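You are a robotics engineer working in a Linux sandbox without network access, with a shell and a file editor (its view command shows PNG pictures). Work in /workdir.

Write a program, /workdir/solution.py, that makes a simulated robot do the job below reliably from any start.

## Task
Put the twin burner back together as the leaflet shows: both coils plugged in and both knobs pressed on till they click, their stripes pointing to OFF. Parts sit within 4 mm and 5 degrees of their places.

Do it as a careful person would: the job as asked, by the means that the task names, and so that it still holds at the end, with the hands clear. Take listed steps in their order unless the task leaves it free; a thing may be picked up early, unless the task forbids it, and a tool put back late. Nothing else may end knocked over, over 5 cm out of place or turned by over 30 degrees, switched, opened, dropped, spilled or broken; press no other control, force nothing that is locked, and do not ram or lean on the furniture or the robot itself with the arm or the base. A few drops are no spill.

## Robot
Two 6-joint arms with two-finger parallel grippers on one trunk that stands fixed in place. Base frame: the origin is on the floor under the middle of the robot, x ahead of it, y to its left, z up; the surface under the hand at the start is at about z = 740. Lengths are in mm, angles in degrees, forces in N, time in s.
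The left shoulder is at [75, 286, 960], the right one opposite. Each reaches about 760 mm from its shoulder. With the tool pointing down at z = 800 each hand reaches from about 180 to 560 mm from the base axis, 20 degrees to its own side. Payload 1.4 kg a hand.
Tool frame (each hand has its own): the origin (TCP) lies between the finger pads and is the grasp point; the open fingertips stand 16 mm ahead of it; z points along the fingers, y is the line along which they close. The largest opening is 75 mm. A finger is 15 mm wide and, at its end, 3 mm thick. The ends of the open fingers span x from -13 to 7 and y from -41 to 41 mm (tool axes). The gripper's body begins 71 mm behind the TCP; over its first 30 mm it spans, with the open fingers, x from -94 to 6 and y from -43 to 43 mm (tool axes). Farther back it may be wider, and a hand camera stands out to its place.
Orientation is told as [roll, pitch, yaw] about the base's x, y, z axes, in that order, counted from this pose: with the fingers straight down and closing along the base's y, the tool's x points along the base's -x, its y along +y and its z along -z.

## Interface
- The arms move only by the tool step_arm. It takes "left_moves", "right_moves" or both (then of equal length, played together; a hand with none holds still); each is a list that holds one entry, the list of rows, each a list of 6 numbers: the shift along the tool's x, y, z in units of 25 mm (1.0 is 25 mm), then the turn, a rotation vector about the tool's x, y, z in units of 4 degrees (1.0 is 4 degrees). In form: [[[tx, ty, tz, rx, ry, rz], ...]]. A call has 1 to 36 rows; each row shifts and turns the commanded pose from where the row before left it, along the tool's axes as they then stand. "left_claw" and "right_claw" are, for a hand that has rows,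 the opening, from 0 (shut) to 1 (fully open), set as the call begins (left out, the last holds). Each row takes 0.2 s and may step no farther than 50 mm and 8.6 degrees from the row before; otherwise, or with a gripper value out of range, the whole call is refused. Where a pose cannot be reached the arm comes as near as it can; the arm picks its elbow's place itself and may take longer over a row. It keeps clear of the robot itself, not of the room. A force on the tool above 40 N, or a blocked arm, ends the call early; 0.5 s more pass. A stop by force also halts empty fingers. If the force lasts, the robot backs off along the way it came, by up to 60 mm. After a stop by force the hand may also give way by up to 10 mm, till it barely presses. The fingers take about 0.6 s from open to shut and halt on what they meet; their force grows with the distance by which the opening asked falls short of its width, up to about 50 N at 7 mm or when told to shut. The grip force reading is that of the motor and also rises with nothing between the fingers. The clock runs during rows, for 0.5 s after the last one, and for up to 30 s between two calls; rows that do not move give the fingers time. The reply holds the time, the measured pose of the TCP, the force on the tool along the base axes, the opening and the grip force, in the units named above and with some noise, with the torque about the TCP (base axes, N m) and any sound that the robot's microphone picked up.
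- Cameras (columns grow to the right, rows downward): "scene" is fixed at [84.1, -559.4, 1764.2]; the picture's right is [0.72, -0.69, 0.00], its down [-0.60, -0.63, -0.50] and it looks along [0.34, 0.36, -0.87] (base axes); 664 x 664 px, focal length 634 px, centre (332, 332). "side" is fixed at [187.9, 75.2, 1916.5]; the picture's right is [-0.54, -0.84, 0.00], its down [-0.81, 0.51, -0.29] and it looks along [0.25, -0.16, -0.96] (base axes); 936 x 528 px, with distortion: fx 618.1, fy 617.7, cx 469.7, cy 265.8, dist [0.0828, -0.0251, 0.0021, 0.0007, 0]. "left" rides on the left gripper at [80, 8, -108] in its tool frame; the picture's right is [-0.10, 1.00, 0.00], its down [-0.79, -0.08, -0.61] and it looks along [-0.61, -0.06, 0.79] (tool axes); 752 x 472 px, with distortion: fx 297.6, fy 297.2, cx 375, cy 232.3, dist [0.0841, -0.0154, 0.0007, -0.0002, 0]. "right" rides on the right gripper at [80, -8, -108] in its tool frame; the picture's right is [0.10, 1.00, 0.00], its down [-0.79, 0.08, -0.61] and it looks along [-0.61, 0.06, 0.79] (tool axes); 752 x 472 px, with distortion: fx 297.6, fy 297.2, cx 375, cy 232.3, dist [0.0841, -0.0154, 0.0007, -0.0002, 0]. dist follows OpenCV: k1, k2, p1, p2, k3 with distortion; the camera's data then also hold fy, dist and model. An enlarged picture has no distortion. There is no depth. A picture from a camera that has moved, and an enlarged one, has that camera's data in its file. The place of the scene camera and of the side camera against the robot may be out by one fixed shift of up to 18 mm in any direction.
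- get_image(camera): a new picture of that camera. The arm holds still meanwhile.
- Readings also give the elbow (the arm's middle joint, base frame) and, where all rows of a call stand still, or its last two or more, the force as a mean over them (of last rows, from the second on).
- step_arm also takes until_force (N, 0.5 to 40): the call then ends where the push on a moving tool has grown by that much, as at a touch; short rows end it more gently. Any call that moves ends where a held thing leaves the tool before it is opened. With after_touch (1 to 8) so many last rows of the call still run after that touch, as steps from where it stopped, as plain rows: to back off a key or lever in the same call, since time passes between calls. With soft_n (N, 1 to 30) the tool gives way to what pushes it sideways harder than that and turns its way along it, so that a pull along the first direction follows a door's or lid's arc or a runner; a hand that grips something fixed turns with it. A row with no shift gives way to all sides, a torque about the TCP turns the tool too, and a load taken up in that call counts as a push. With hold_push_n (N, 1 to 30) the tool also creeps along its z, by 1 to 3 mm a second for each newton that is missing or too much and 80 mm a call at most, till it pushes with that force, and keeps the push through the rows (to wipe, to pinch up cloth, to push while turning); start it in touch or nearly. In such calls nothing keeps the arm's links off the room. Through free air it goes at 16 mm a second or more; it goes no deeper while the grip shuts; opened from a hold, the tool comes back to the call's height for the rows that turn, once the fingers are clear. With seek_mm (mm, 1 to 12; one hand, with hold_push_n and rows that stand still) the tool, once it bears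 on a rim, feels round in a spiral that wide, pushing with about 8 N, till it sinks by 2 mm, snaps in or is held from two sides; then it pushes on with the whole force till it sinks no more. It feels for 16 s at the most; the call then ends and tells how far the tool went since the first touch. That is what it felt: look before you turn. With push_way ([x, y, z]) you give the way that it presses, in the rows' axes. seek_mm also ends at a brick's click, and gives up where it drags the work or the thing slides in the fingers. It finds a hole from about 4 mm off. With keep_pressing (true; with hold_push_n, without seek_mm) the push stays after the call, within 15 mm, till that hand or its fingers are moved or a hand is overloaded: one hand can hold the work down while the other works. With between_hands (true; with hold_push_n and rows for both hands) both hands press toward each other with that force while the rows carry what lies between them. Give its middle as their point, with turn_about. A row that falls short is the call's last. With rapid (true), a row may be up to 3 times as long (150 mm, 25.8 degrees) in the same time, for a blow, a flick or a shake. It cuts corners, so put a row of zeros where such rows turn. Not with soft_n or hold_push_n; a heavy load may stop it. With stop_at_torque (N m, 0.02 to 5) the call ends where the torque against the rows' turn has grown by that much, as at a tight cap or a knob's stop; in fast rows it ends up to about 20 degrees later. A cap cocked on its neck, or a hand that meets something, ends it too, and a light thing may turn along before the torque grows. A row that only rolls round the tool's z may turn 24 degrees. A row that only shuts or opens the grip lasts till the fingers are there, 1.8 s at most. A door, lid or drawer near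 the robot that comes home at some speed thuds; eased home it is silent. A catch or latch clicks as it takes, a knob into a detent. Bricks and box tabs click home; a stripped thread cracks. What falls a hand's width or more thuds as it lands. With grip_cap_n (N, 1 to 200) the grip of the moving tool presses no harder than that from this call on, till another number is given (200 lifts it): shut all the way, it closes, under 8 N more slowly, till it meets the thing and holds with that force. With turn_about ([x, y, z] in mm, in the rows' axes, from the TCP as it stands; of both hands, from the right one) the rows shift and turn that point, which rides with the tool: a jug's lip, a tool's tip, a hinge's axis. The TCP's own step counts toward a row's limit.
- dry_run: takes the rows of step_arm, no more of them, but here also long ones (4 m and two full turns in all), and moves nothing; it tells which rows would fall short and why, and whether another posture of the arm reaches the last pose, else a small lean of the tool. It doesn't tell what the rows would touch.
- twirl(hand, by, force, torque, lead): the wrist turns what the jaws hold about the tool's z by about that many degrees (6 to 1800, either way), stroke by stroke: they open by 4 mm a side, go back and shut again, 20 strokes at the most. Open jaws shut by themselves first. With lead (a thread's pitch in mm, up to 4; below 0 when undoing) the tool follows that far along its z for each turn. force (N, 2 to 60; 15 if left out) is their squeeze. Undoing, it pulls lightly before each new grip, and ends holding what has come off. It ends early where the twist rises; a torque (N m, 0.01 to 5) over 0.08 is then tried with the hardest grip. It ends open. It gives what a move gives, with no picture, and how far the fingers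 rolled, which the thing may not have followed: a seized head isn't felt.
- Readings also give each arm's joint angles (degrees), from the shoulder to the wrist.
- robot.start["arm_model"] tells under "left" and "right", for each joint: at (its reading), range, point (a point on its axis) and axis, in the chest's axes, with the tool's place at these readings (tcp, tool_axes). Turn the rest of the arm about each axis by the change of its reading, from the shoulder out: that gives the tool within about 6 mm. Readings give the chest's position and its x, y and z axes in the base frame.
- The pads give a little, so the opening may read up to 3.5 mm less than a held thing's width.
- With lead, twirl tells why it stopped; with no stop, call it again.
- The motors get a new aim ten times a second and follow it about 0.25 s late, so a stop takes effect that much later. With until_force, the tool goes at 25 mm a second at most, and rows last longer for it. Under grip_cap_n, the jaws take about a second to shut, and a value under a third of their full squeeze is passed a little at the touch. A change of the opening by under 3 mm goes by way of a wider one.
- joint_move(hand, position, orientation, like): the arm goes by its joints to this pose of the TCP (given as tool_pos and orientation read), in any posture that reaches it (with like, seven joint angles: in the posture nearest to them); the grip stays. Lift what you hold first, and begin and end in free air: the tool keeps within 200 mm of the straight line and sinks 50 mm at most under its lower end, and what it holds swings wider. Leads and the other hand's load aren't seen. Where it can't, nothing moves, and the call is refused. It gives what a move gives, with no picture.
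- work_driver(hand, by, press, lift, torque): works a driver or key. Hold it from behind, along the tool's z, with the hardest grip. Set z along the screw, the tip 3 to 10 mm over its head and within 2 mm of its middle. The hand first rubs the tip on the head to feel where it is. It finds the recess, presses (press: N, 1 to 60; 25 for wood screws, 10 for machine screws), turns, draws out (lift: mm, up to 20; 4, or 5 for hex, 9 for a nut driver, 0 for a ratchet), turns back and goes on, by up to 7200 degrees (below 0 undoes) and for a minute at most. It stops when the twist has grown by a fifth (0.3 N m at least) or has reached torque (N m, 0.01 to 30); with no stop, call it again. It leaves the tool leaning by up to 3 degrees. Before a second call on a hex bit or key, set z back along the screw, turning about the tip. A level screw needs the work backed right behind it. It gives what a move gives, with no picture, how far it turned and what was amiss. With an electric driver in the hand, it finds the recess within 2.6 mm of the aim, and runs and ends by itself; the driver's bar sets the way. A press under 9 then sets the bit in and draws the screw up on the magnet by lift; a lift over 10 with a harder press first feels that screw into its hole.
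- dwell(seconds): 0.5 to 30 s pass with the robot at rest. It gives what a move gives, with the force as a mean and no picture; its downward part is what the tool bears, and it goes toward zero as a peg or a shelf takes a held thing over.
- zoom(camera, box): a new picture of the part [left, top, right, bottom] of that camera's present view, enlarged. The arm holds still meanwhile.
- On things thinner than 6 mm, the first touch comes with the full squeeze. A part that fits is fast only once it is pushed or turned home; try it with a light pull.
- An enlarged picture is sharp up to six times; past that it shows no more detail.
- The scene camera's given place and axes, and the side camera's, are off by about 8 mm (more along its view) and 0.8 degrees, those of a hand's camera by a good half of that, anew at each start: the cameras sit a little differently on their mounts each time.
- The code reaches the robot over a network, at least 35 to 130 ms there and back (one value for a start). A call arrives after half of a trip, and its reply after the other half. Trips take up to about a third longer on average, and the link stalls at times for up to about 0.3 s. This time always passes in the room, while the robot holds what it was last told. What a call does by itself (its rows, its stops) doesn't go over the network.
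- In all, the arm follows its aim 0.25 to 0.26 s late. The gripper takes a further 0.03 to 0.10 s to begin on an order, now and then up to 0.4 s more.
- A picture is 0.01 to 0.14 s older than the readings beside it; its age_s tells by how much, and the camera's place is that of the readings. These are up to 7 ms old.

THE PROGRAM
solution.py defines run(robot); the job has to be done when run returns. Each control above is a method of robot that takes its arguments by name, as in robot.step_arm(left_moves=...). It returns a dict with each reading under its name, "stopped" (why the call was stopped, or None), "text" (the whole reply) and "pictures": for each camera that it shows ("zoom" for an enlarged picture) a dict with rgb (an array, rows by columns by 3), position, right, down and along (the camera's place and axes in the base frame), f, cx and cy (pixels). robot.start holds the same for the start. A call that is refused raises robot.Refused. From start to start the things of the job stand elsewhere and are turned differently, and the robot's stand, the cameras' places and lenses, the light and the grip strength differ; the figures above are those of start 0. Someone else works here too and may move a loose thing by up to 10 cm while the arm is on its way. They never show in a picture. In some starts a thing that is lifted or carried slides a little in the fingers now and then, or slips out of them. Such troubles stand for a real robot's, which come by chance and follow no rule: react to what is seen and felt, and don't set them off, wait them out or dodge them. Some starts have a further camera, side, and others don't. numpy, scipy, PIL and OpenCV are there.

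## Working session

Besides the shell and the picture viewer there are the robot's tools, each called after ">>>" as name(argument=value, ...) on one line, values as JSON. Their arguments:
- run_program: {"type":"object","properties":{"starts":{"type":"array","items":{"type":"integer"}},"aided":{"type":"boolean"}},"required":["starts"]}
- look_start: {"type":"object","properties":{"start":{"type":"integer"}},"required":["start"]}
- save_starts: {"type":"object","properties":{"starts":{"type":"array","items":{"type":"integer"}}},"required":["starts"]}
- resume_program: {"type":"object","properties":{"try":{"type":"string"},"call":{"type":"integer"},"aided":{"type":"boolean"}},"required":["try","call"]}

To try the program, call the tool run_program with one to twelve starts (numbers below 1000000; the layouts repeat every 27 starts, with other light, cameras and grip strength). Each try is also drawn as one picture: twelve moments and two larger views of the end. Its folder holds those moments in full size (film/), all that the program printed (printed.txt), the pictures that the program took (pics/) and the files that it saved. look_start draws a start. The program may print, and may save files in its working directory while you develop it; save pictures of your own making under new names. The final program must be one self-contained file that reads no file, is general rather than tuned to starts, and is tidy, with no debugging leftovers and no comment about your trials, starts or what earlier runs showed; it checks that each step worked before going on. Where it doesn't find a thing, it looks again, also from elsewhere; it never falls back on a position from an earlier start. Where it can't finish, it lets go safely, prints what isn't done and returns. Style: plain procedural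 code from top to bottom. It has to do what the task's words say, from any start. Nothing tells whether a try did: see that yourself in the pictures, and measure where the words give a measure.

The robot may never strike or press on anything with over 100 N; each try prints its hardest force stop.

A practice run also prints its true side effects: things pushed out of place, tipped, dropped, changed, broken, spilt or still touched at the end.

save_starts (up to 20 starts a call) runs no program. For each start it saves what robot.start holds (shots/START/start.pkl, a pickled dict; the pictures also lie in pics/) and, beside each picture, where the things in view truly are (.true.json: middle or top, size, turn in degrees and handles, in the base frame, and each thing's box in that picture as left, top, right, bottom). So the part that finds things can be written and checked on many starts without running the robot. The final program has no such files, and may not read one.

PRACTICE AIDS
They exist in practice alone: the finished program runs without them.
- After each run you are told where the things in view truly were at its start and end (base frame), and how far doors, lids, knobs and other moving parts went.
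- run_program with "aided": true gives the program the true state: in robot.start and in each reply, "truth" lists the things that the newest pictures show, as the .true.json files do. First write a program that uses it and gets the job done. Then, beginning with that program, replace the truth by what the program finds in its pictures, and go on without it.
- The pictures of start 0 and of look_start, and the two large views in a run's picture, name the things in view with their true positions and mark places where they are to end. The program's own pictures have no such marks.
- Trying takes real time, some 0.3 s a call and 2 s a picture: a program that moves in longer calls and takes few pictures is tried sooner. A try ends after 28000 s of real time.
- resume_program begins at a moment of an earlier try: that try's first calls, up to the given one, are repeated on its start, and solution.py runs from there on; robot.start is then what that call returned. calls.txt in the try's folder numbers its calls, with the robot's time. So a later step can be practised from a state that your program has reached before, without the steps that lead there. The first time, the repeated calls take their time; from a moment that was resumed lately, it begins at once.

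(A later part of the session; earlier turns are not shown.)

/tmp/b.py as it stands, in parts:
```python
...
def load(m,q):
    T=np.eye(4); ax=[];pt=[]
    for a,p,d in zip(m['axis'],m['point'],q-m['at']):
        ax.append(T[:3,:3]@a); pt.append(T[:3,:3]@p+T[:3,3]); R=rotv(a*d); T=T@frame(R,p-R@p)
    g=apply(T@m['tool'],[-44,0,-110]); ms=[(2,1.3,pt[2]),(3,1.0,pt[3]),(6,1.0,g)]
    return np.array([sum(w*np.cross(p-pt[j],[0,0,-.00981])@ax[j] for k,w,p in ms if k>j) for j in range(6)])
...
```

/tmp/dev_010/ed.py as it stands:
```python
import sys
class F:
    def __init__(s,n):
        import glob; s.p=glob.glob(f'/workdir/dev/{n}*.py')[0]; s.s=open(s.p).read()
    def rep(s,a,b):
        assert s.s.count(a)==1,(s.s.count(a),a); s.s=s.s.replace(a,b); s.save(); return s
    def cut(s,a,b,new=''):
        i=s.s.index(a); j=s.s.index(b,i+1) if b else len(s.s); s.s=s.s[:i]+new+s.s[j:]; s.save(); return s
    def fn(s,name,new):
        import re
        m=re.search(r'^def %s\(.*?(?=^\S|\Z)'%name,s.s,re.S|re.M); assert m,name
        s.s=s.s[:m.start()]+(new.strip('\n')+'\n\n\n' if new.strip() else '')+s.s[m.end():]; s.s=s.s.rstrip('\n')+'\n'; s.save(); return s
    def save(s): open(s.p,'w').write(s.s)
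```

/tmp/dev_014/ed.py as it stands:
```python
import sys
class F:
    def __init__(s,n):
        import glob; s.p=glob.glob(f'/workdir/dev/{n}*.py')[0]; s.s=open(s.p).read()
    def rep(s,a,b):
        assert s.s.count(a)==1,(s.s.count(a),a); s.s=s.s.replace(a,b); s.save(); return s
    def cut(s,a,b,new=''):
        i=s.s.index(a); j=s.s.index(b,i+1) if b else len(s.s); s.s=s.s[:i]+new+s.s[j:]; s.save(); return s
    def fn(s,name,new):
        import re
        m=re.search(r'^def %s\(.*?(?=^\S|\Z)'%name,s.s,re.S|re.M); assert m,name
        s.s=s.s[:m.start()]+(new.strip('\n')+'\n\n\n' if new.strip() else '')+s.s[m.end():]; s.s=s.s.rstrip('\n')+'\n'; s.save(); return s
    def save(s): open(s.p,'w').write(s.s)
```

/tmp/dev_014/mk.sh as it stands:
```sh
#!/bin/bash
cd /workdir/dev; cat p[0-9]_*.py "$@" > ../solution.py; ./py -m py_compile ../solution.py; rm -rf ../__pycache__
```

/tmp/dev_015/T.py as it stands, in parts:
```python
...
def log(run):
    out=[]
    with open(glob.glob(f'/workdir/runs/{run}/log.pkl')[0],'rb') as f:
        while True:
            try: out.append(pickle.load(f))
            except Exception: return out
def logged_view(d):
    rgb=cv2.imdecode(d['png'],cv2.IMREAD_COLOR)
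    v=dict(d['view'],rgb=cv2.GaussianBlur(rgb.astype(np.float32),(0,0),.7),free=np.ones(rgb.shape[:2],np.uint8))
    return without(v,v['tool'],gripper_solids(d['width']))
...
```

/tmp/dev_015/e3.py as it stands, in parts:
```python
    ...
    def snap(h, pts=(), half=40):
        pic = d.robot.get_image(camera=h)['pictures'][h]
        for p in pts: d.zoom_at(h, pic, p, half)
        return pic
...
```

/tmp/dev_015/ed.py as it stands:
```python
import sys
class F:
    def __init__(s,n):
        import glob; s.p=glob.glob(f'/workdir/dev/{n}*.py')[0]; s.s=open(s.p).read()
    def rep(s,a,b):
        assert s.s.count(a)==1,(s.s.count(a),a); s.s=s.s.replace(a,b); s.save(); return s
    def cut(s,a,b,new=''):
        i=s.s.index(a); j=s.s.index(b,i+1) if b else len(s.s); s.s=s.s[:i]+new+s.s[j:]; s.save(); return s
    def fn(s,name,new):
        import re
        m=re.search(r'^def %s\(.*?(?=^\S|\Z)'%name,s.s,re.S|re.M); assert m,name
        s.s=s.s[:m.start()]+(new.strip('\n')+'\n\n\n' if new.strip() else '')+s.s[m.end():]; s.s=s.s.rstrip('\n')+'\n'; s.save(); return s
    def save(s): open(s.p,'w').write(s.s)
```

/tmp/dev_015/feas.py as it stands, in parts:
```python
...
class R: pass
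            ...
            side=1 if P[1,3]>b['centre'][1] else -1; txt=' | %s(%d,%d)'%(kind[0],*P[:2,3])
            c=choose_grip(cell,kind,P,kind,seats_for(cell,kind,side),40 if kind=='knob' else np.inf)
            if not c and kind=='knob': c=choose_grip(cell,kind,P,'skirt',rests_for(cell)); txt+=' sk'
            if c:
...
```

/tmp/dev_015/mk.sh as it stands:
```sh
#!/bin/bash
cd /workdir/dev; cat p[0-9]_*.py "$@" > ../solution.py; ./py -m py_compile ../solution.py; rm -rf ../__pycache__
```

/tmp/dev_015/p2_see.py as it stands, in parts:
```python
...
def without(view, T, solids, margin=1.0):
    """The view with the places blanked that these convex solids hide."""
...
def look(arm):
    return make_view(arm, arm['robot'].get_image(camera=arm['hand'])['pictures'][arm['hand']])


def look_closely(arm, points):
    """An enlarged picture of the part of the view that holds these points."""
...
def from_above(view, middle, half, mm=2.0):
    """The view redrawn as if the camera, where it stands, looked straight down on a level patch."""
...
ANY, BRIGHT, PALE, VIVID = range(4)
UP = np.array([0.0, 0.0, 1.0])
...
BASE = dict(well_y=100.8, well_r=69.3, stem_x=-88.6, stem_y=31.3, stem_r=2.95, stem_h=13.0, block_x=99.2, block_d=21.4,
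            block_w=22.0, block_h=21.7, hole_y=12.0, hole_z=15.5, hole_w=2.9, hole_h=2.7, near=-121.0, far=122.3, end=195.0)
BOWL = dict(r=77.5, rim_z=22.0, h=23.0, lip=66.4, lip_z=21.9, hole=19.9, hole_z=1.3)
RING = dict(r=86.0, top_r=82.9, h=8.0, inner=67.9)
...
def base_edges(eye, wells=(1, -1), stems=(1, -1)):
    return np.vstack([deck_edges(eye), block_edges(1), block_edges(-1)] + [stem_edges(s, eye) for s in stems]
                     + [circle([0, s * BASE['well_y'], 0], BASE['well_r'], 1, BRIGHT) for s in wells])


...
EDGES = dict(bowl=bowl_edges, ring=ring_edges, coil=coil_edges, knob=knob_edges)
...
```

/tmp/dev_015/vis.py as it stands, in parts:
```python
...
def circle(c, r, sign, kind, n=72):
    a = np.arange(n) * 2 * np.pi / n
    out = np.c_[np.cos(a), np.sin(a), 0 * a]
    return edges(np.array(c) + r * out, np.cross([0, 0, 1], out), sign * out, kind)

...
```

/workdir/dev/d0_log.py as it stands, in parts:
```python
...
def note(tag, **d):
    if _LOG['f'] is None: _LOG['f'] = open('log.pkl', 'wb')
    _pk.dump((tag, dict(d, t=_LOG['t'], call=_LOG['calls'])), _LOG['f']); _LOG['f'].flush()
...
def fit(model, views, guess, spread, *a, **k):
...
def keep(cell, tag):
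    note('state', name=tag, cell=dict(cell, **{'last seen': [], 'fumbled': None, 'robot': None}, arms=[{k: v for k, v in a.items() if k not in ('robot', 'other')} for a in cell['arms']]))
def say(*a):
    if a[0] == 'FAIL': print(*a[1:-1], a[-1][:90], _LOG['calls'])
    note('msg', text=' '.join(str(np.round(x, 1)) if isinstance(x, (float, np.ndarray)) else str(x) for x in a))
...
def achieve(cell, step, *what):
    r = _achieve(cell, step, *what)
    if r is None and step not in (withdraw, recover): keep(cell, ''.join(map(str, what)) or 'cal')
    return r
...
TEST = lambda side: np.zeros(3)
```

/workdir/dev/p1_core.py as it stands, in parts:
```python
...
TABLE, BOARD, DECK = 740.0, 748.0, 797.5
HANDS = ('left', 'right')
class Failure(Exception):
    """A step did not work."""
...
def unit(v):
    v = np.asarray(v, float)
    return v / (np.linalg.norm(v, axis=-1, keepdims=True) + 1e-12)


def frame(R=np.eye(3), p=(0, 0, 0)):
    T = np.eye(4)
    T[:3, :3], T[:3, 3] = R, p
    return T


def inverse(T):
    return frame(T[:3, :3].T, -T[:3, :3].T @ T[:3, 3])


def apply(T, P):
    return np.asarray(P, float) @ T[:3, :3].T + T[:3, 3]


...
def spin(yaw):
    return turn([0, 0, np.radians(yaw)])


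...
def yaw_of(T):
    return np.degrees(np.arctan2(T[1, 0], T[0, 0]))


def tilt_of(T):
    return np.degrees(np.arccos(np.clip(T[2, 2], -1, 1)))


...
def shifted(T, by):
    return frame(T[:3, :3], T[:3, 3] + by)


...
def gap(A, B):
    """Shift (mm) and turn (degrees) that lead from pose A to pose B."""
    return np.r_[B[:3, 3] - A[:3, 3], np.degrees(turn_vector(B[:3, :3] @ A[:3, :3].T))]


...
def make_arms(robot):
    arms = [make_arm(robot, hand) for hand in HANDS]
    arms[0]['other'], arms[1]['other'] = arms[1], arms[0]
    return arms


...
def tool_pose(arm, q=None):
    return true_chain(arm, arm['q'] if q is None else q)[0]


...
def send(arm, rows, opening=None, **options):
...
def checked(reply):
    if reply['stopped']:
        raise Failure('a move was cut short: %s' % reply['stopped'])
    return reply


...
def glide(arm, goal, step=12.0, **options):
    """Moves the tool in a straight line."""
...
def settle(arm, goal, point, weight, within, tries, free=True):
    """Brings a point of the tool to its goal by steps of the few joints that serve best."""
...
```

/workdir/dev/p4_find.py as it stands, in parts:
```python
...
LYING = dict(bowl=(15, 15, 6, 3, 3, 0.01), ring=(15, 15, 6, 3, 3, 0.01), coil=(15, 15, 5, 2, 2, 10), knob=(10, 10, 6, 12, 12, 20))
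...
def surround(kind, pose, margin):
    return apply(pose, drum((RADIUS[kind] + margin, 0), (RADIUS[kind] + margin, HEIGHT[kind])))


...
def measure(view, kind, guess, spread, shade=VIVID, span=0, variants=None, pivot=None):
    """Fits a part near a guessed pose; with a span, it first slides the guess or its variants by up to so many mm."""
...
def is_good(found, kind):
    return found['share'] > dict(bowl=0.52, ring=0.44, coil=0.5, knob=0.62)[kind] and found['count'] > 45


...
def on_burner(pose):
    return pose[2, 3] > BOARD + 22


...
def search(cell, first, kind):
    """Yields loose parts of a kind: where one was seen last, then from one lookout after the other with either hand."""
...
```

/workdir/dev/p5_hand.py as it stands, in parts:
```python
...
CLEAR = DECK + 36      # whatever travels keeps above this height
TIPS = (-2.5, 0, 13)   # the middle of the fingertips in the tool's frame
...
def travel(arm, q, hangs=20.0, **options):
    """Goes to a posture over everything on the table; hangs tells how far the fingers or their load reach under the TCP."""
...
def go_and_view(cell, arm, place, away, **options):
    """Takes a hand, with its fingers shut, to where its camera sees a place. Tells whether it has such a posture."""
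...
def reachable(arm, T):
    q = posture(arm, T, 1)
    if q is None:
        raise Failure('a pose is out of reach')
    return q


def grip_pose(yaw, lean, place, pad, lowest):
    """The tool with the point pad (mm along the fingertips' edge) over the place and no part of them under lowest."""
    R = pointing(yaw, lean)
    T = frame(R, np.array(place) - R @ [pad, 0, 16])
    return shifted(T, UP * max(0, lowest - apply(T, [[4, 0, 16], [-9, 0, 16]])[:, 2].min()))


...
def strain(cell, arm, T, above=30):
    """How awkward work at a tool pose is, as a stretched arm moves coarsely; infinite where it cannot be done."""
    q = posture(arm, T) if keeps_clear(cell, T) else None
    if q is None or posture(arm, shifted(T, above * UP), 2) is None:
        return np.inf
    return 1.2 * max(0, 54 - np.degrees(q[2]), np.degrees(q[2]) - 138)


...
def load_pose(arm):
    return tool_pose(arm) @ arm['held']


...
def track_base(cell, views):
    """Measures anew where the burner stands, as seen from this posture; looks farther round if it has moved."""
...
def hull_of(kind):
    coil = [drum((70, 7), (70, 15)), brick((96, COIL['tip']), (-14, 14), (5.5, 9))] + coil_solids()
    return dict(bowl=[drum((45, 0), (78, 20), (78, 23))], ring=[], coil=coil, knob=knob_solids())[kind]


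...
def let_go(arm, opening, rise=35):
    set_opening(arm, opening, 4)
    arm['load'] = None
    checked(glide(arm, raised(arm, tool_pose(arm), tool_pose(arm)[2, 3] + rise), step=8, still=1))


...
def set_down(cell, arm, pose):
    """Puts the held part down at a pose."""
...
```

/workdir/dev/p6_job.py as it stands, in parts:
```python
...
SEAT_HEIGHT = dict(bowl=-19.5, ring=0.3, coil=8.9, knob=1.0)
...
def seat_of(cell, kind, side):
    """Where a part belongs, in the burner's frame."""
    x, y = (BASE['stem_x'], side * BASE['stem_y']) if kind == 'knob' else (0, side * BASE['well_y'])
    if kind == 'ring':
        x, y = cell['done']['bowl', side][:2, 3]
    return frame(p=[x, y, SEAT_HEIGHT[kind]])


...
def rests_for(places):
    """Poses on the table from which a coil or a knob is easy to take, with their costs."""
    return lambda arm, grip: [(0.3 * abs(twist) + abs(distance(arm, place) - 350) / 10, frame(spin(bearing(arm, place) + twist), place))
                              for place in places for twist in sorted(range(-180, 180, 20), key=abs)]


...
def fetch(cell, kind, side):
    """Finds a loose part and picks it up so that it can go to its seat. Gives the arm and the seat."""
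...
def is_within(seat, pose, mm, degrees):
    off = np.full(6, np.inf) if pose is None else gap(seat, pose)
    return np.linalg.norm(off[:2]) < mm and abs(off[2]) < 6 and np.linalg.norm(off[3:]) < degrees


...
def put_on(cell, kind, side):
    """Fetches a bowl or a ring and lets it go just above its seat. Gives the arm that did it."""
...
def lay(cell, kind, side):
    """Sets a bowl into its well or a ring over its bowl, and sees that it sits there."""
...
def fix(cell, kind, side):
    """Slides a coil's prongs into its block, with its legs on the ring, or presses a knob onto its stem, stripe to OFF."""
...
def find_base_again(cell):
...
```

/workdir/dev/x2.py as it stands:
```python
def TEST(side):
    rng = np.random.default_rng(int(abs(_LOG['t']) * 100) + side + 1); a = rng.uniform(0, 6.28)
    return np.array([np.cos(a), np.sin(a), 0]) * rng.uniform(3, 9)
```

View /tmp/v.png

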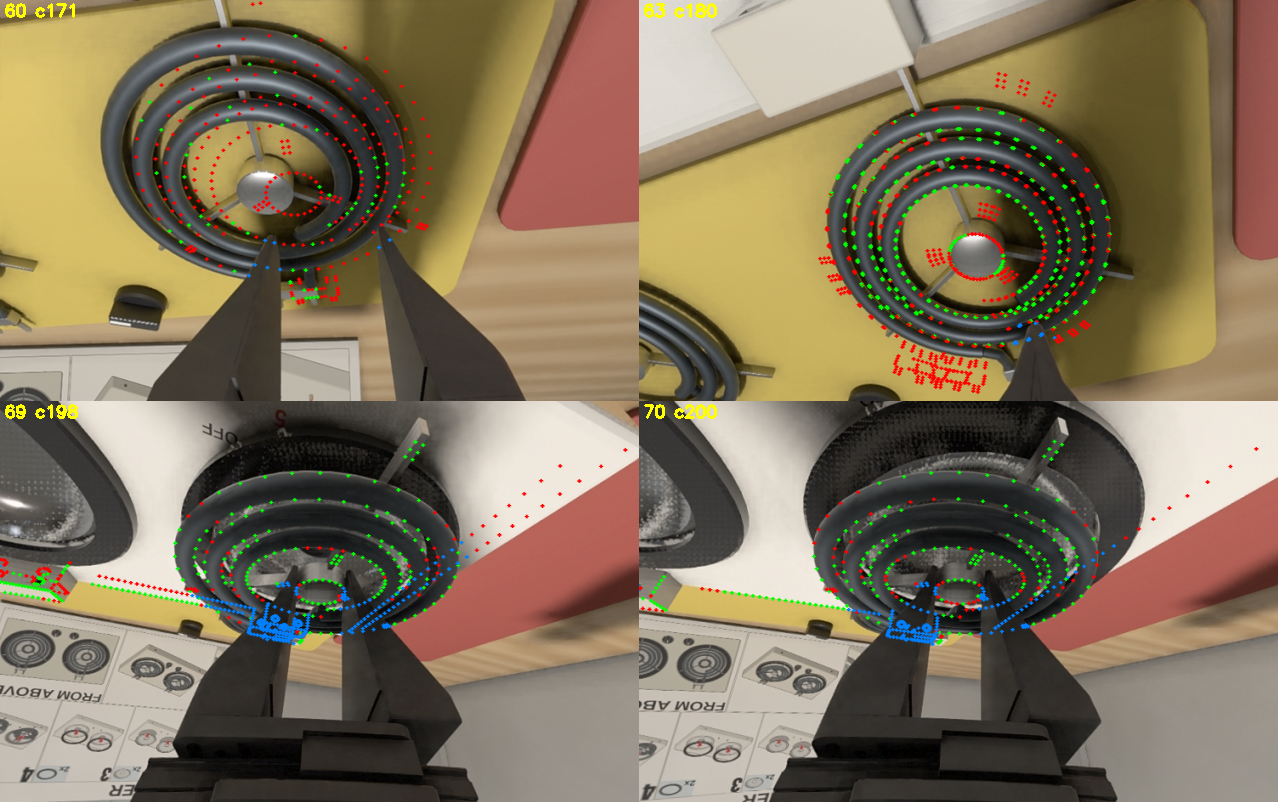

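```bash
cd /workdir/dev; cat > /tmp/edit4.py <<'E'
import sys; sys.path.insert(0,'/workdir/dev')
from ed import F
F('p2').rep('''def coil_solids():''','''def laid_ring_edges(eye):
    """A ring on the deck is a dark shape on white."""
    rim = circle(UP * RING['shoulder'], RING['r'], 1, BRIGHT, 96)
    rim[np.sum(rim[:, 6:9] * (eye - rim[:, :3]), 1) > 0, 2] = 0
    return np.vstack([rim, circle(UP * RING['h'], RING['inner'], -1, ANY, 48)])


def hole_edges(eye):
    return circle(UP * BOWL['hole_z'], BOWL['hole'], -1, ANY, 48)


def coil_solids():''').rep("RING = dict(r=86.0, top_r=82.9, h=8.0, inner=67.9)","RING = dict(r=86.0, shoulder=6.5, top_r=82.9, h=8.0, inner=68.2)")
p=F('p4')
p.rep('''        starts = [T for _, T in sorted(tried, key=lambda pair: -pair[0])[:3]]
''','''        starts = [T for _, T in sorted(tried, key=lambda pair: -pair[0])[:12]]
''')
p.rep('''    return max((fit(model, [view], T, spread, reaches, pivot) for T in starts), key=lambda found: found['share'])
''','''    best = dict(share=-1)
    for k, T in enumerate(starts):
        if k < 3 or 0.3 < best['share'] < 0.65:
            best = max(best, fit(model, [view], T, spread, reaches, pivot), key=lambda found: found['share'])
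    return best
''')
p=F('p5')
p.rep('''    elif style == 'coil':
        for yaw, lean in itertools.product((0, -10, 10, -20, 20, 60, -60, 50, -50, 120, -120, 180), range(16, 47, 3)):
''','''    elif style in ('coil', 'hub'):
        yaws = (0, 60, -60, 50, -50) + (style == 'hub') * (-10, 10, -20, 20, -30, 30, 120, -120, 180)
        for yaw, lean in itertools.product(yaws, range(16, 47 if style == 'hub' else 32, 3)):
''')
p.rep("coil=42, knob=24","coil=42, hub=42, knob=24").rep("coil=(21, 30), knob","coil=(21, 30), hub=(21, 30), knob")
p.rep("4.0 if on_burner(pose) else 1.0","3.0 if on_burner(pose) else 1.0")
p.rep("guesses, 20)[0][1]\n        other","guesses, 9)[0][1]\n        other")
p=F('p6')
p.rep("coil=[('coil', 0, np.inf)]","coil=[('hub', 0, np.inf)]")
p.fn('seats_for','''def open_sides(cell, kind):
    return [side for side in (1, -1) if (kind, side) not in cell['done']]


def side_of(seat):
    return 1 if seat[1, 3] > 0 else -1


def seats_for(cell, kind):
    """The poses in which a part may end, with their costs, for an arm and a grip. Round parts may be turned."""
    def seats(arm, grip):
        turns = [arm['side'] * yaw - 180 - yaw_of(grip) for yaw in (-15, -40, 10, -65, 35, -90)] if kind in ('bowl', 'ring') else [0]
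        return [(k + (side != arm['side']) * (2 if kind == 'knob' else 15), cell['base'] @ seat_of(cell, kind, side) @ frame(spin(yaw)))
                for side in open_sides(cell, kind) for k, yaw in enumerate(turns)]
    return seats
''')
p.rep("def fetch(cell, kind, side):","def fetch(cell, kind):")
p.rep("search(cell, cell['arms'][side < 0], kind)","search(cell, cell['arms'][open_sides(cell, kind)[0] < 0], kind)")
p.rep("seats_for(cell, kind, side), dict(coil=52, knob=40).get(kind, np.inf))","seats_for(cell, kind), dict(coil=55, knob=42).get(kind, np.inf))")
p.rep("so that it can go to its seat. Gives the arm and the seat.","so that it can go to a free seat. Gives the arm and that seat.")
p.fn('inspect','''def find_laid(cell, view, model, pose, span, spread):
    """Finds a thing that lies on the burner within span mm of a pose. Poses are in the burner's frame."""
    guess = cell['base'] @ pose
    start = snap(model, from_above(view, guess[:3, 3], (125 + span,) * 2, 1.0), [guess], span, blur=1.5)[0][1]
    found = fit(model, [view], start, spread, (7, 5, 3, 2))
    return dict(found, pose=inverse(cell['base']) @ found['pose'])


def inspect(cell, arm, kind, side):
    """Looks down on a part that has been let go of. Gives its pose in the burner's frame, or None if it is not near its seat."""
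    seat = seat_of(cell, kind, side)
    if not go_and_view(cell, arm, (cell['base'] @ seat)[:3, 3], 220 if kind == 'knob' else 320, off=19):
        raise Failure('the %s cannot be seen' % kind)
    track_base(cell, [without(look(arm), cell['base'] @ seat, hull_of(kind), 1)])
    view = look_closely(arm, surround(kind, cell['base'] @ seat, 20))
    model = laid_ring_edges if kind == 'ring' else lambda eye: EDGES[kind](eye, ANY)
    found = find_laid(cell, view, model, seat, 35, [3, 3, 1.5, 1.5, 1.5, 0.01 if kind in ('bowl', 'ring') else 4])
    if kind == 'ring':
        bowl = find_laid(cell, view, hole_edges, frame(p=np.r_[seat[:2, 3], SEAT_HEIGHT['bowl']]), 5, (2, 2, 0.01, 0.01, 0.01, 0.01))
        if bowl['share'] > 0.7:
            cell['done']['bowl', side] = bowl['pose']
    say('inspect', kind, side, round(found['share'], 2), gap(seat_of(cell, kind, side), found['pose']))
    note('inspect', kind=kind, side=side, base=cell['base'], seat=seat, id=view['id'], pose=cell['base'] @ found['pose'])
    return found['pose'] if is_good(found, kind) else None
''')
p.fn('draw_ring_in','''def rides_high(seat, ring):
    """Whether a ring rests on its bowl's rim and not on the deck."""
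    return ring[2, 3] + RING['r'] * np.radians(tilt_of(ring)) > 2.2 or np.linalg.norm(gap(seat, ring)[:2]) > 2.6


def draw_ring_in(cell, arm, side, ring):
    """Draws a ring into its seat with the shut fingers from the inside. The bowl goes along as far as its well lets it."""
    seat, middle = seat_of(cell, 'ring', side), seat_of(cell, 'bowl', side)[:3, 3] * [1, 1, 0]
    high = rides_high(seat, ring)
    place, target = ring[:3, 3] * [1, 1, 0], seat[:3, 3] * [1, 1, 0] if high else middle
    way = unit(target - place)
    target = target + way * max(0, (middle - target) @ way + 1.7 * high)
    end = target + way * (RING['inner'] - 3.6) + UP * (7.5 if high else 5.5)
    tools = [grip_pose(np.degrees(np.arctan2(way[1], way[0])) + hand, lean, end, -2.5, end[2]) for lean in (0, 8, -8, 16) for hand in (90, -90)]
    tool = min(tools, key=lambda T: strain(cell, arm, cell['base'] @ T))
    start = shifted(tool, place - target - 7 * way)
    travel(arm, reachable(arm, cell['base'] @ shifted(start, 15 * UP)), opening=0)
    found = find_laid(cell, look(arm), laid_ring_edges, ring, 8, (3, 3, 2, 0.4, 0.4, 0.01))
    say('draw sees', round(found['share'], 2), gap(ring, found['pose']))
    if found['share'] > 0.55:
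        cell['base'] = cell['base'] @ frame(p=gap(ring, found['pose'])[:3])
    for goal in (start, tool):
        checked(glide(arm, cell['base'] @ goal, step=3, free=goal is start))
        settle(arm, cell['base'] @ goal, TIPS, (0.6, 0.6, 0.8, 0.1, 0.1, 0.1), 0.9, 3, goal is start)
        say('draw', gap(cell['base'] @ goal, tool_pose(arm)), way)
    checked(glide(arm, cell['base'] @ shifted(tool, 20 * UP - 15 * way), step=5, still=0))
''')
p.rep('''def put_on(cell, kind, side):
    """Fetches a bowl or a ring and lets it go just above its seat. Gives the arm that did it."""
    arm, seat = fetch(cell, kind, side)
    if not on_burner(arm['origin']):
''','''def put_on(cell, kind):
    """Fetches a bowl or a ring and lets it go just above a free seat. Gives the arm and the side."""
    arm, seat = fetch(cell, kind)
    if not on_burner(arm['origin']) and all(np.linalg.norm(place - arm['origin'][:3, 3]) > 60 for place in cell['vacant']):
''')
p.rep("TEST(side)","TEST(side_of(seat))")
p.rep('''    let_go(arm, opening)
    return arm
''','''    let_go(arm, opening)
    return arm, side_of(seat)
''')
p.fn('lay','''def lay(cell, kind):
    """Sets a bowl into its well or a ring over its bowl, and sees that it sits there."""
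    (arm, side), cell['fumbled'] = cell['fumbled'] or put_on(cell, kind), None
    well = frame(p=[0, side * BASE['well_y'], SEAT_HEIGHT[kind]])
    for _ in range(6):
        pose = inspect(cell, arm, kind, side)
        if is_within(well, pose, 3.0, 3.5) and not (kind == 'ring' and rides_high(seat_of(cell, kind, side), pose)):
            cell['done'][kind, side] = pose
            return
        if kind == 'bowl' or not is_within(well, pose, 35, 12):
            break
        draw_ring_in(cell, arm, side, pose)
    cell['last seen'].insert(0, (arm, (cell['base'] @ (well if pose is None else pose))[:3, 3]))
    raise Failure('the %s does not sit right' % kind)
''')
p.rep("def fix(cell, kind, side):","def fix(cell, kind):").rep("    arm, seat = fetch(cell, kind, side)\n    if kind == 'coil':","    arm, seat = fetch(cell, kind)\n    side = side_of(seat)\n    if kind == 'coil':")
p.fn('recover','''def put_back(cell, arm):
    """Sets the held part down where it was picked up, else where another has lain."""
    grip, origin = inverse(arm['held']), arm['origin']
    rests = [(0, origin)] + rests_for([origin[:3, 3]] + cell['vacant'])(arm, grip)
    cost, pose = min(((cost + strain(cell, arm, pose @ grip, 45), pose) for cost, pose in rests), key=lambda pair: pair[0])
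    set_down(cell, arm, pose if cost < np.inf else origin)


def recover(cell):
    """After a step that failed: puts back what a hand holds, notes where a lost part may lie, and draws the hands off."""
    for arm in cell['arms']:
        send(arm, [[0.0] * 6] * 2)
        if arm['load'] and arm['width'] > 4:
            put_back(cell, arm)
        elif arm['load']:
            kind, place, arm['load'] = arm['load'], load_pose(arm)[:3, 3], None
            x, y, _ = apply(inverse(cell['base']), place)
            over, side = abs(x) < BASE['far'] and abs(y) < BASE['end'], 1 if y > 0 else -1
            cell['last seen'] = [(arm, np.r_[place[:2], DECK if over else BOARD]), (arm, arm['origin'][:3, 3])]
            cell['fumbled'] = (arm, side) if over and kind in ('bowl', 'ring') and side in open_sides(cell, kind) else None
        elif tool_pose(arm)[2, 3] < CLEAR:
            let_go(arm, arm['width'] + 14)
    if cell['base lost']:
        find_base_again(cell)
''')
p.cut('def achieve(',None,'''def achieve(cell, step, *what):
    """Tries a step up to seven times, or till one more part is in place. Gives what went wrong last, or None."""
    trouble, before = None, len(cell['done'])
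    for _ in range(7):
        try:
            if trouble:
                recover(cell)
            if len(cell['done']) == before:
                step(cell, *what)
            cell['last seen'] = []
            return None
        except (Failure, cell['robot'].Refused) as failure:
            trouble = str(failure)
            say('FAIL', *what, trouble)
    return trouble


def run(robot):
    cell = {'robot': robot, 'arms': make_arms(robot), 'base': None, 'base lost': False, 'done': {},
            'clutter': [], 'vacant': [], 'last seen': [], 'fumbled': None}
    trouble = achieve(cell, calibrate)
    for step, kind in ((lay, 'bowl'), (lay, 'ring'), (fix, 'coil'), (fix, 'knob')):
        while open_sides(cell, kind) and not trouble:
            trouble = achieve(cell, step, kind)
    if trouble:
        achieve(cell, recover)
        missing = ['%s %s' % (HANDS[side < 0], kind) for kind in EDGES for side in open_sides(cell, kind)]
        print('Not done: %s (%s).' % (', '.join(missing), trouble))
    else:
        print('The burner is together.')
    achieve(cell, withdraw)
''')
p.rep("    wells = [side for side in (1, -1) if ('bowl', side) not in cell['done']]\n    model, base = (lambda eye: base_edges(eye, wells)), cell['base']","    model, base = (lambda eye: base_edges(eye, open_sides(cell, 'bowl'), open_sides(cell, 'knob'))), cell['base']")
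F('p5').rep("""    wells = [side for side in (1, -1) if ('bowl', side) not in cell['done']]
    stems = [side for side in (1, -1) if ('knob', side) not in cell['done']]
    model, base = (lambda eye: base_edges(eye, wells, stems)), cell['base']""","""    model, base = (lambda eye: base_edges(eye, open_sides(cell, 'bowl'), open_sides(cell, 'knob'))), cell['base']""")
F('d0').rep("keep(cell, ''.join(map(str, what)) or 'cal')","keep(cell, 'n%d' % len(cell['done']))")
E
./py /tmp/edit4.py
cat > x0.py <<'E'
def go(cell):
    for step, kind in ((lay, 'bowl'), (lay, 'ring'), (fix, 'coil'), (fix, 'knob')):
        while open_sides(cell, kind):
            if achieve(cell, step, kind):
                print('NOT DONE', kind); return
    achieve(cell, withdraw); print('DONE')
E
cat > /tmp/ringfit2.py <<'E'
import sys; sys.path.insert(0,'/workdir/dev')
from T import *
D=pickle.load(open('/tmp/insp.pkl','rb'))
out=[]
for d in D:
    B=inverse(d['base']); v=logged_view(d['v']); cell=dict(base=d['base']); kind=d['kind']; seat=d['seat']
    model = laid_ring_edges if kind == 'ring' else lambda eye: EDGES[kind](eye, ANY)
    f=find_laid(cell, v, model, seat, 35, [3, 3, 1.5, 1.5, 1.5, 0.01 if kind in ('bowl', 'ring') else 4])
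    Rt=(B@d['true'])[:3,3]; R=f['pose'][:3,3]
    if kind!='ring': print(kind,'%.2f'%f['share'],(R-Rt).round(1),gap(seat,f['pose'])[2:].round(1),end=' | '); continue
    b=find_laid(cell, v, hole_edges, frame(p=np.r_[seat[:2, 3], SEAT_HEIGHT['bowl']]), 5, (2, 2, 0.01, 0.01, 0.01, 0.01))
    Bo,Bt=b['pose'][:3,3],(B@d['bowl'])[:3,3]; e=unit((R-apply(B,v['pose'][:3,3]))*[1,1,0])
    out.append(np.r_[f['share'],b['share'],Rt[2]<1.5,np.linalg.norm((R-Bo)[:2]),R[2]+86*np.radians(tilt_of(f['pose'])),(R-Rt)[:2],(Bo-Bt)[:2],(R-Bo-Rt+Bt)[:2],(R-Bo-Rt+Bt)@e])
out=np.array(out); print()
for s in (1,0):
    o=out[out[:,2]==s]; print('seated',s,'share',np.sort(o[:,0])[:4],np.sort(o[:,1])[:2],'d',np.sort(o[:,3])[[0,1,-2,-1]],'high',np.sort(o[:,4])[[0,1,2,-3,-2,-1]])
print(out[:,5:].mean(0),out[:,5:].std(0))
L=log('016_start16'); d=[d for t,d in L if t=='view' and d['view']['id']==63][0]; v=logged_view(d); place=np.array([570,155,748.])
t0=time.time(); f=measure(v,'coil',frame(p=place),LYING['coil'],VIVID,16,[frame(spin(y),place) for y in range(0,360,8)]); print(f['share'],yaw_of(f['pose']),time.time()-t0)
E
./py /tmp/ringfit2.py; sed -i "s/seats_for(cell,kind,side),40 if kind=='knob' else np.inf/seats_for(cell,kind),dict(coil=55,knob=42).get(kind,np.inf)/; s/c=choose_grip(cell,kind,P,'skirt',rests_for(cell))/c=choose_grip(cell,kind,P,'skirt',rests_for(cell['vacant']))/" feas.py; ./py feas.py coil | cut -c1-100
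```

```text
bowl 0.92 [0.9 1.2 2.3] [ 1.8 -0.3  0.4  0. ] | bowl 0.67 [ 1.8  0.3 -0.2] [-0.7 -0.3  0.5 -0. ] | coil 0.87 [1.5 0.4 0.5] [ 1.6 -0.4  0.7  0.1] | coil 0.83 [ 1.6 -0.1  1.2] [ 2.3  0.3  0.6 -0.1] | knob 0.86 [1.2 0.7 0.6] [ 1.1 -0.2  0.   0.6] | knob 0.91 [ 1.4 -0.1  1.1] [ 1.6 -0.   0.1  0.9] | bowl 0.94 [1.6 1.9 2.4] [ 1.9  0.   0.  -0. ] | bowl 0.87 [ 1.  -0.5  2. ] [1.5 0.8 0.2 0. ] | bowl 0.95 [1.4 0.7 2.5] [ 2. -0.  0. -0.] | bowl 0.66 [ 2.3 -0.  -0.1] [-0.6 -0.1  0.6 -0. ] | coil 0.87 [ 2.   0.9 -0. ] [1.1 0.2 0.6 0.2] | coil 0.84 [ 1.5 -0.6  0.4] [ 1.5 -0.   0.6 -0.6] | knob 0.87 [1.1 0.6 1. ] [ 1.5  0.1  0.1 -0.2] | knob 0.95 [ 1.5 -0.3  0.8] [ 1.3  0.  -0.1 -0.9] | bowl 0.72 [ 2.6  0.3 -0.2] [-0.7  0.4  0.5 -0. ] | bowl 0.93 [ 1.2 -1.1  2. ] [ 1.5  0.6  0.4 -0. ] | bowl 0.94 [1.  1.  2.3] [ 1.8 -0.1  0.1  0. ] | bowl 0.83 [ 2.6 -0.1 -1. ] [-1.5  0.   0.2 -0. ] | bowl 0.91 [1.7 0.4 2.6] [ 2.1 -0.5  0.2 -0. ] | bowl 0.91 [ 1.7 -1.6  2.7] [ 2.2  0.5  0.1 -0. ] | 
seated 1 share [0.7  0.71 0.71 0.73] [0.96 0.96] d [0.19 0.47 1.6  1.6 ] high [0.71 0.99 0.99 1.76 2.04 2.33]
seated 0 share [0.56 0.63 0.64 0.69] [0.94 0.98] d [ 2.53  2.83  9.85 11.4 ] high [1.94 2.94 2.97 4.78 4.79 5.01]
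[ 1.62  0.01  1.83  0.01 -0.22  0.   -0.3 ] [0.45 0.69 0.26 0.47 0.5  0.36 0.5 ]
0.6343042071197411 -1.4001543786510173 2.026808738708496
 0 [357.0, -40.0] | c(580,87) l tw22 l19 e41/110 | c(580,-167) r tw-14 l16 e52/120 0.2s
 1 [364.0, -96.0] | c(630,37) NONE r628 | c(630,-217) r tw42 l31 e53/140 1.2s
 2 [357.0, 10.0] | c(580,137) l tw17 l19 e55/119 | c(580,-117) r tw-19 l19 e50/116 0.1s
 3 [357.0, 60.0] | c(580,187) l tw12 l16 e55/123 | c(580,-67) r tw26 l25 e53/117 0.5s
 4 [357.0, 60.0] | c(580,187) l tw12 l16 e55/123 | c(580,-67) r tw26 l25 e53/117 0.4s
 5 [357.0, 60.0] | c(580,187) l tw12 l16 e55/123 | c(580,-67) r tw26 l25 e53/117 0.5s
 6 [307.0, -40.0] | c(530,87) l tw24 l16 e63/117 | c(530,-167) r tw-16 l16 e77/131 0.1s
 7 [357.0, -90.0] | c(580,37) l tw-23 l28 e53/116 | c(580,-217) r tw-9 l16 e59/126 0.9s
 8 [357.0, -40.0] | c(580,87) l tw22 l19 e41/110 | c(580,-167) r tw-14 l16 e52/120 0.2s
 9 [357.0, 10.0] | c(580,137) l tw17 l19 e55/119 | c(580,-117) r tw-19 l19 e50/116 0.1s
10 [357.0, 60.0] | c(580,187) l tw12 l16 e55/123 | c(580,-67) r tw26 l25 e53/117 0.5s
11 [307.0, 60.0] | c(530,187) l tw14 l16 e79/133 | c(530,-67) r tw-26 l16 e58/113 0.1s
12 [357.0, 60.0] | c(580,187) l tw12 l16 e55/123 | c(580,-67) r tw26 l25 e53/117 0.4s
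13 [357.0, -40.0] | c(580,87) l tw22 l19 e41/110 | c(580,-167) r tw-14 l16 e52/120 0.2s
14 [357.0, -40.0] | c(580,87) l tw22 l19 e41/110 | c(580,-167) r tw-14 l16 e52/120 0.2s
15 [357.0, -40.0] | c(580,87) l tw22 l19 e41/110 | c(580,-167) r tw-14 l16 e52/120 0.2s
16 [357.0, 60.0] | c(580,187) l tw12 l16 e55/123 | c(580,-67) r tw26 l25 e53/117 0.5s
17 [357.0, -40.0] | c(580,87) l tw22 l19 e41/110 | c(580,-167) r tw-14 l16 e52/120 0.3s
18 [307.0, -90.0] | c(530,37) l tw29 l19 e56/109 | c(530,-217) r tw-10 l16 e82/137 0.1s
19 [357.0, -40.0] | c(580,87) l tw22 l19 e41/110 | c(580,-167) r tw-14 l16 e52/120 0.2s
```

```bash
cd /workdir/dev; ./py - <<'E'
from ed import F
F('p2').rep("shoulder=6.5, top_r=82.9, h=8.0, inner=68.2)","top_r=82.9, h=8.0, inner=68.0, outline_r=85.3, outline_z=9.3)").rep("circle(UP * RING['shoulder'], RING['r'], 1, BRIGHT, 96)","circle(UP * RING['outline_z'], RING['outline_r'], 1, BRIGHT, 96)")
E
./py /tmp/ringfit2.py | tail -4
cat > undef.py <<'E'
import ast,builtins,sys
src=open('/workdir/solution.py').read(); t=ast.parse(src)
defined=set(dir(builtins))
for n in ast.walk(t):
    if isinstance(n,(ast.FunctionDef,ast.ClassDef)): defined.add(n.name)
    if isinstance(n,ast.Name) and isinstance(n.ctx,ast.Store): defined.add(n.id)
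    if isinstance(n,ast.arg): defined.add(n.arg)
    if isinstance(n,ast.alias): defined.add((n.asname or n.name))
    if isinstance(n,ast.ExceptHandler) and n.name: defined.add(n.name)
used={n.id for n in ast.walk(t) if isinstance(n,ast.Name) and isinstance(n.ctx,ast.Load)}
print('undefined',used-defined,'unused',[n.name for n in t.body if isinstance(n,ast.FunctionDef) and n.name not in used])
sig={n.name:n for n in t.body if isinstance(n,ast.FunctionDef)}
for n in ast.walk(t):
    if isinstance(n,ast.Call) and isinstance(n.func,ast.Name) and n.func.id in sig and not any(isinstance(a,ast.Starred) for a in n.args):
        a=sig[n.func.id].args; k=len(n.args)+len([x for x in n.keywords if x.arg in [y.arg for y in a.args]])
        if not a.vararg and not len(a.args)-len(a.defaults)<=k<=len(a.args): print('args',n.func.id,n.lineno)
E
./mk.sh d0_log.py x2.py; ./py undef.py
```

```text
seated 1 share [0.8  0.83 0.85 0.86] [0.96 0.96] d [0.4  0.52 1.85 2.25] high [0.4  0.46 0.61 1.22 1.25 1.27]
seated 0 share [0.79 0.8  0.81 0.81] [0.94 0.98] d [ 2.08  2.28  9.61 10.09] high [3.02 3.07 3.16 4.57 4.68 4.71]
[ 1.01 -0.05  1.83  0.01 -0.83 -0.06 -1.02] [0.38 1.05 0.26 0.47 0.43 0.67 0.43]
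0.6343042071197411 -1.4001543786510173 2.2227041721343994
undefined set() unused ['truth_of']
```

```bash
cd /workdir/dev; ./py - <<'E'
from ed import F
F('p2').rep("top_r=82.9, h=8.0, inner=68.0, outline_r=85.3, outline_z=9.3)","shoulder=6.0, top_r=82.9, h=8.0, inner=67.9, lip_z=4.7)").rep("circle(UP * RING['outline_z'], RING['outline_r'], 1, BRIGHT, 96)","circle(UP * RING['shoulder'], RING['r'], 1, BRIGHT, 96)").rep("circle(UP * RING['h'], RING['inner'], -1, ANY, 48)])","circle(UP * RING['lip_z'], RING['inner'] + 0.6, -1, ANY, 48)])")
E
./py /tmp/ringfit2.py | tail -4 | head -3; sed -i 's/lip_z=4.7/lip_z=3.5/' p2_see.py;  ./py /tmp/ringfit2.py | tail -4 | head -3;  sed -i 's/lip_z=3.5/lip_z=6.0/' p2_see.py;  ./py /tmp/ringfit2.py | tail -4 | head -3
```

```text
seated 1 share [0.83 0.84 0.85 0.86] [0.96 0.96] d [0.22 0.46 1.56 1.59] high [1.5  1.51 1.55 2.2  2.2  2.29]
seated 0 share [0.71 0.72 0.74 0.79] [0.94 0.98] d [ 2.87  2.93 10.22 11.62] high [2.5  2.69 3.05 5.48 5.56 5.62]
[ 1.72  0.01  1.83  0.01 -0.11  0.01 -0.19] [0.44 0.66 0.26 0.47 0.5  0.35 0.49]
seated 1 share [0.69 0.7  0.72 0.72] [0.96 0.96] d [0.16 0.48 1.59 1.6 ] high [1.3  1.34 1.46 2.13 2.14 2.2 ]
seated 0 share [0.61 0.65 0.66 0.67] [0.94 0.98] d [ 2.87  3.11 10.33 11.87] high [2.48 2.56 3.09 5.57 5.68 5.71]
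[ 1.75  0.02  1.83  0.01 -0.09  0.02 -0.15] [0.46 0.63 0.26 0.47 0.52 0.4  0.52]
seated 1 share [0.83 0.84 0.85 0.86] [0.96 0.96] d [0.17 0.48 1.6  1.61] high [1.27 1.42 1.47 2.04 2.07 2.15]
seated 0 share [0.72 0.74 0.75 0.75] [0.94 0.98] d [ 2.76  2.78 10.15 11.05] high [3.51 3.57 3.6  5.29 5.45 5.47]
[ 1.61  0.01  1.83  0.01 -0.22 -0.   -0.31] [0.37 0.7  0.26 0.47 0.43 0.37 0.44]
```

```bash
cd /workdir/dev; ./py - <<'E'
from ed import F
F('p2').rep(", lip_z=6.0)",")").rep("circle(UP * RING['lip_z'], RING['inner'] + 0.6, -1, ANY, 48)])","circle(UP * RING['shoulder'], RING['inner'] + 0.6, -1, ANY, 48)])")
F('p6').rep("> 2.2 or np.linalg.norm(gap(seat, ring)[:2]) > 2.6","> 2.9 or np.linalg.norm(gap(seat, ring)[:2]) > 2.3")
E
grep -n "^RING" p2_see.py; ./py /tmp/ringfit2.py | tail -4 | head -3; ./mk.sh d0_log.py x2.py; ./py undef.py
```

```text
185:RING = dict(r=86.0, shoulder=6.0, top_r=82.9, h=8.0, inner=67.9)
seated 1 share [0.83 0.84 0.85 0.86] [0.96 0.96] d [0.17 0.48 1.6  1.61] high [1.27 1.42 1.47 2.04 2.07 2.15]
seated 0 share [0.72 0.74 0.75 0.75] [0.94 0.98] d [ 2.76  2.78 10.15 11.05] high [3.51 3.57 3.6  5.29 5.45 5.47]
[ 1.61  0.01  1.83  0.01 -0.22 -0.   -0.31] [0.37 0.7  0.26 0.47 0.43 0.37 0.44]
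undefined set() unused ['truth_of']
```

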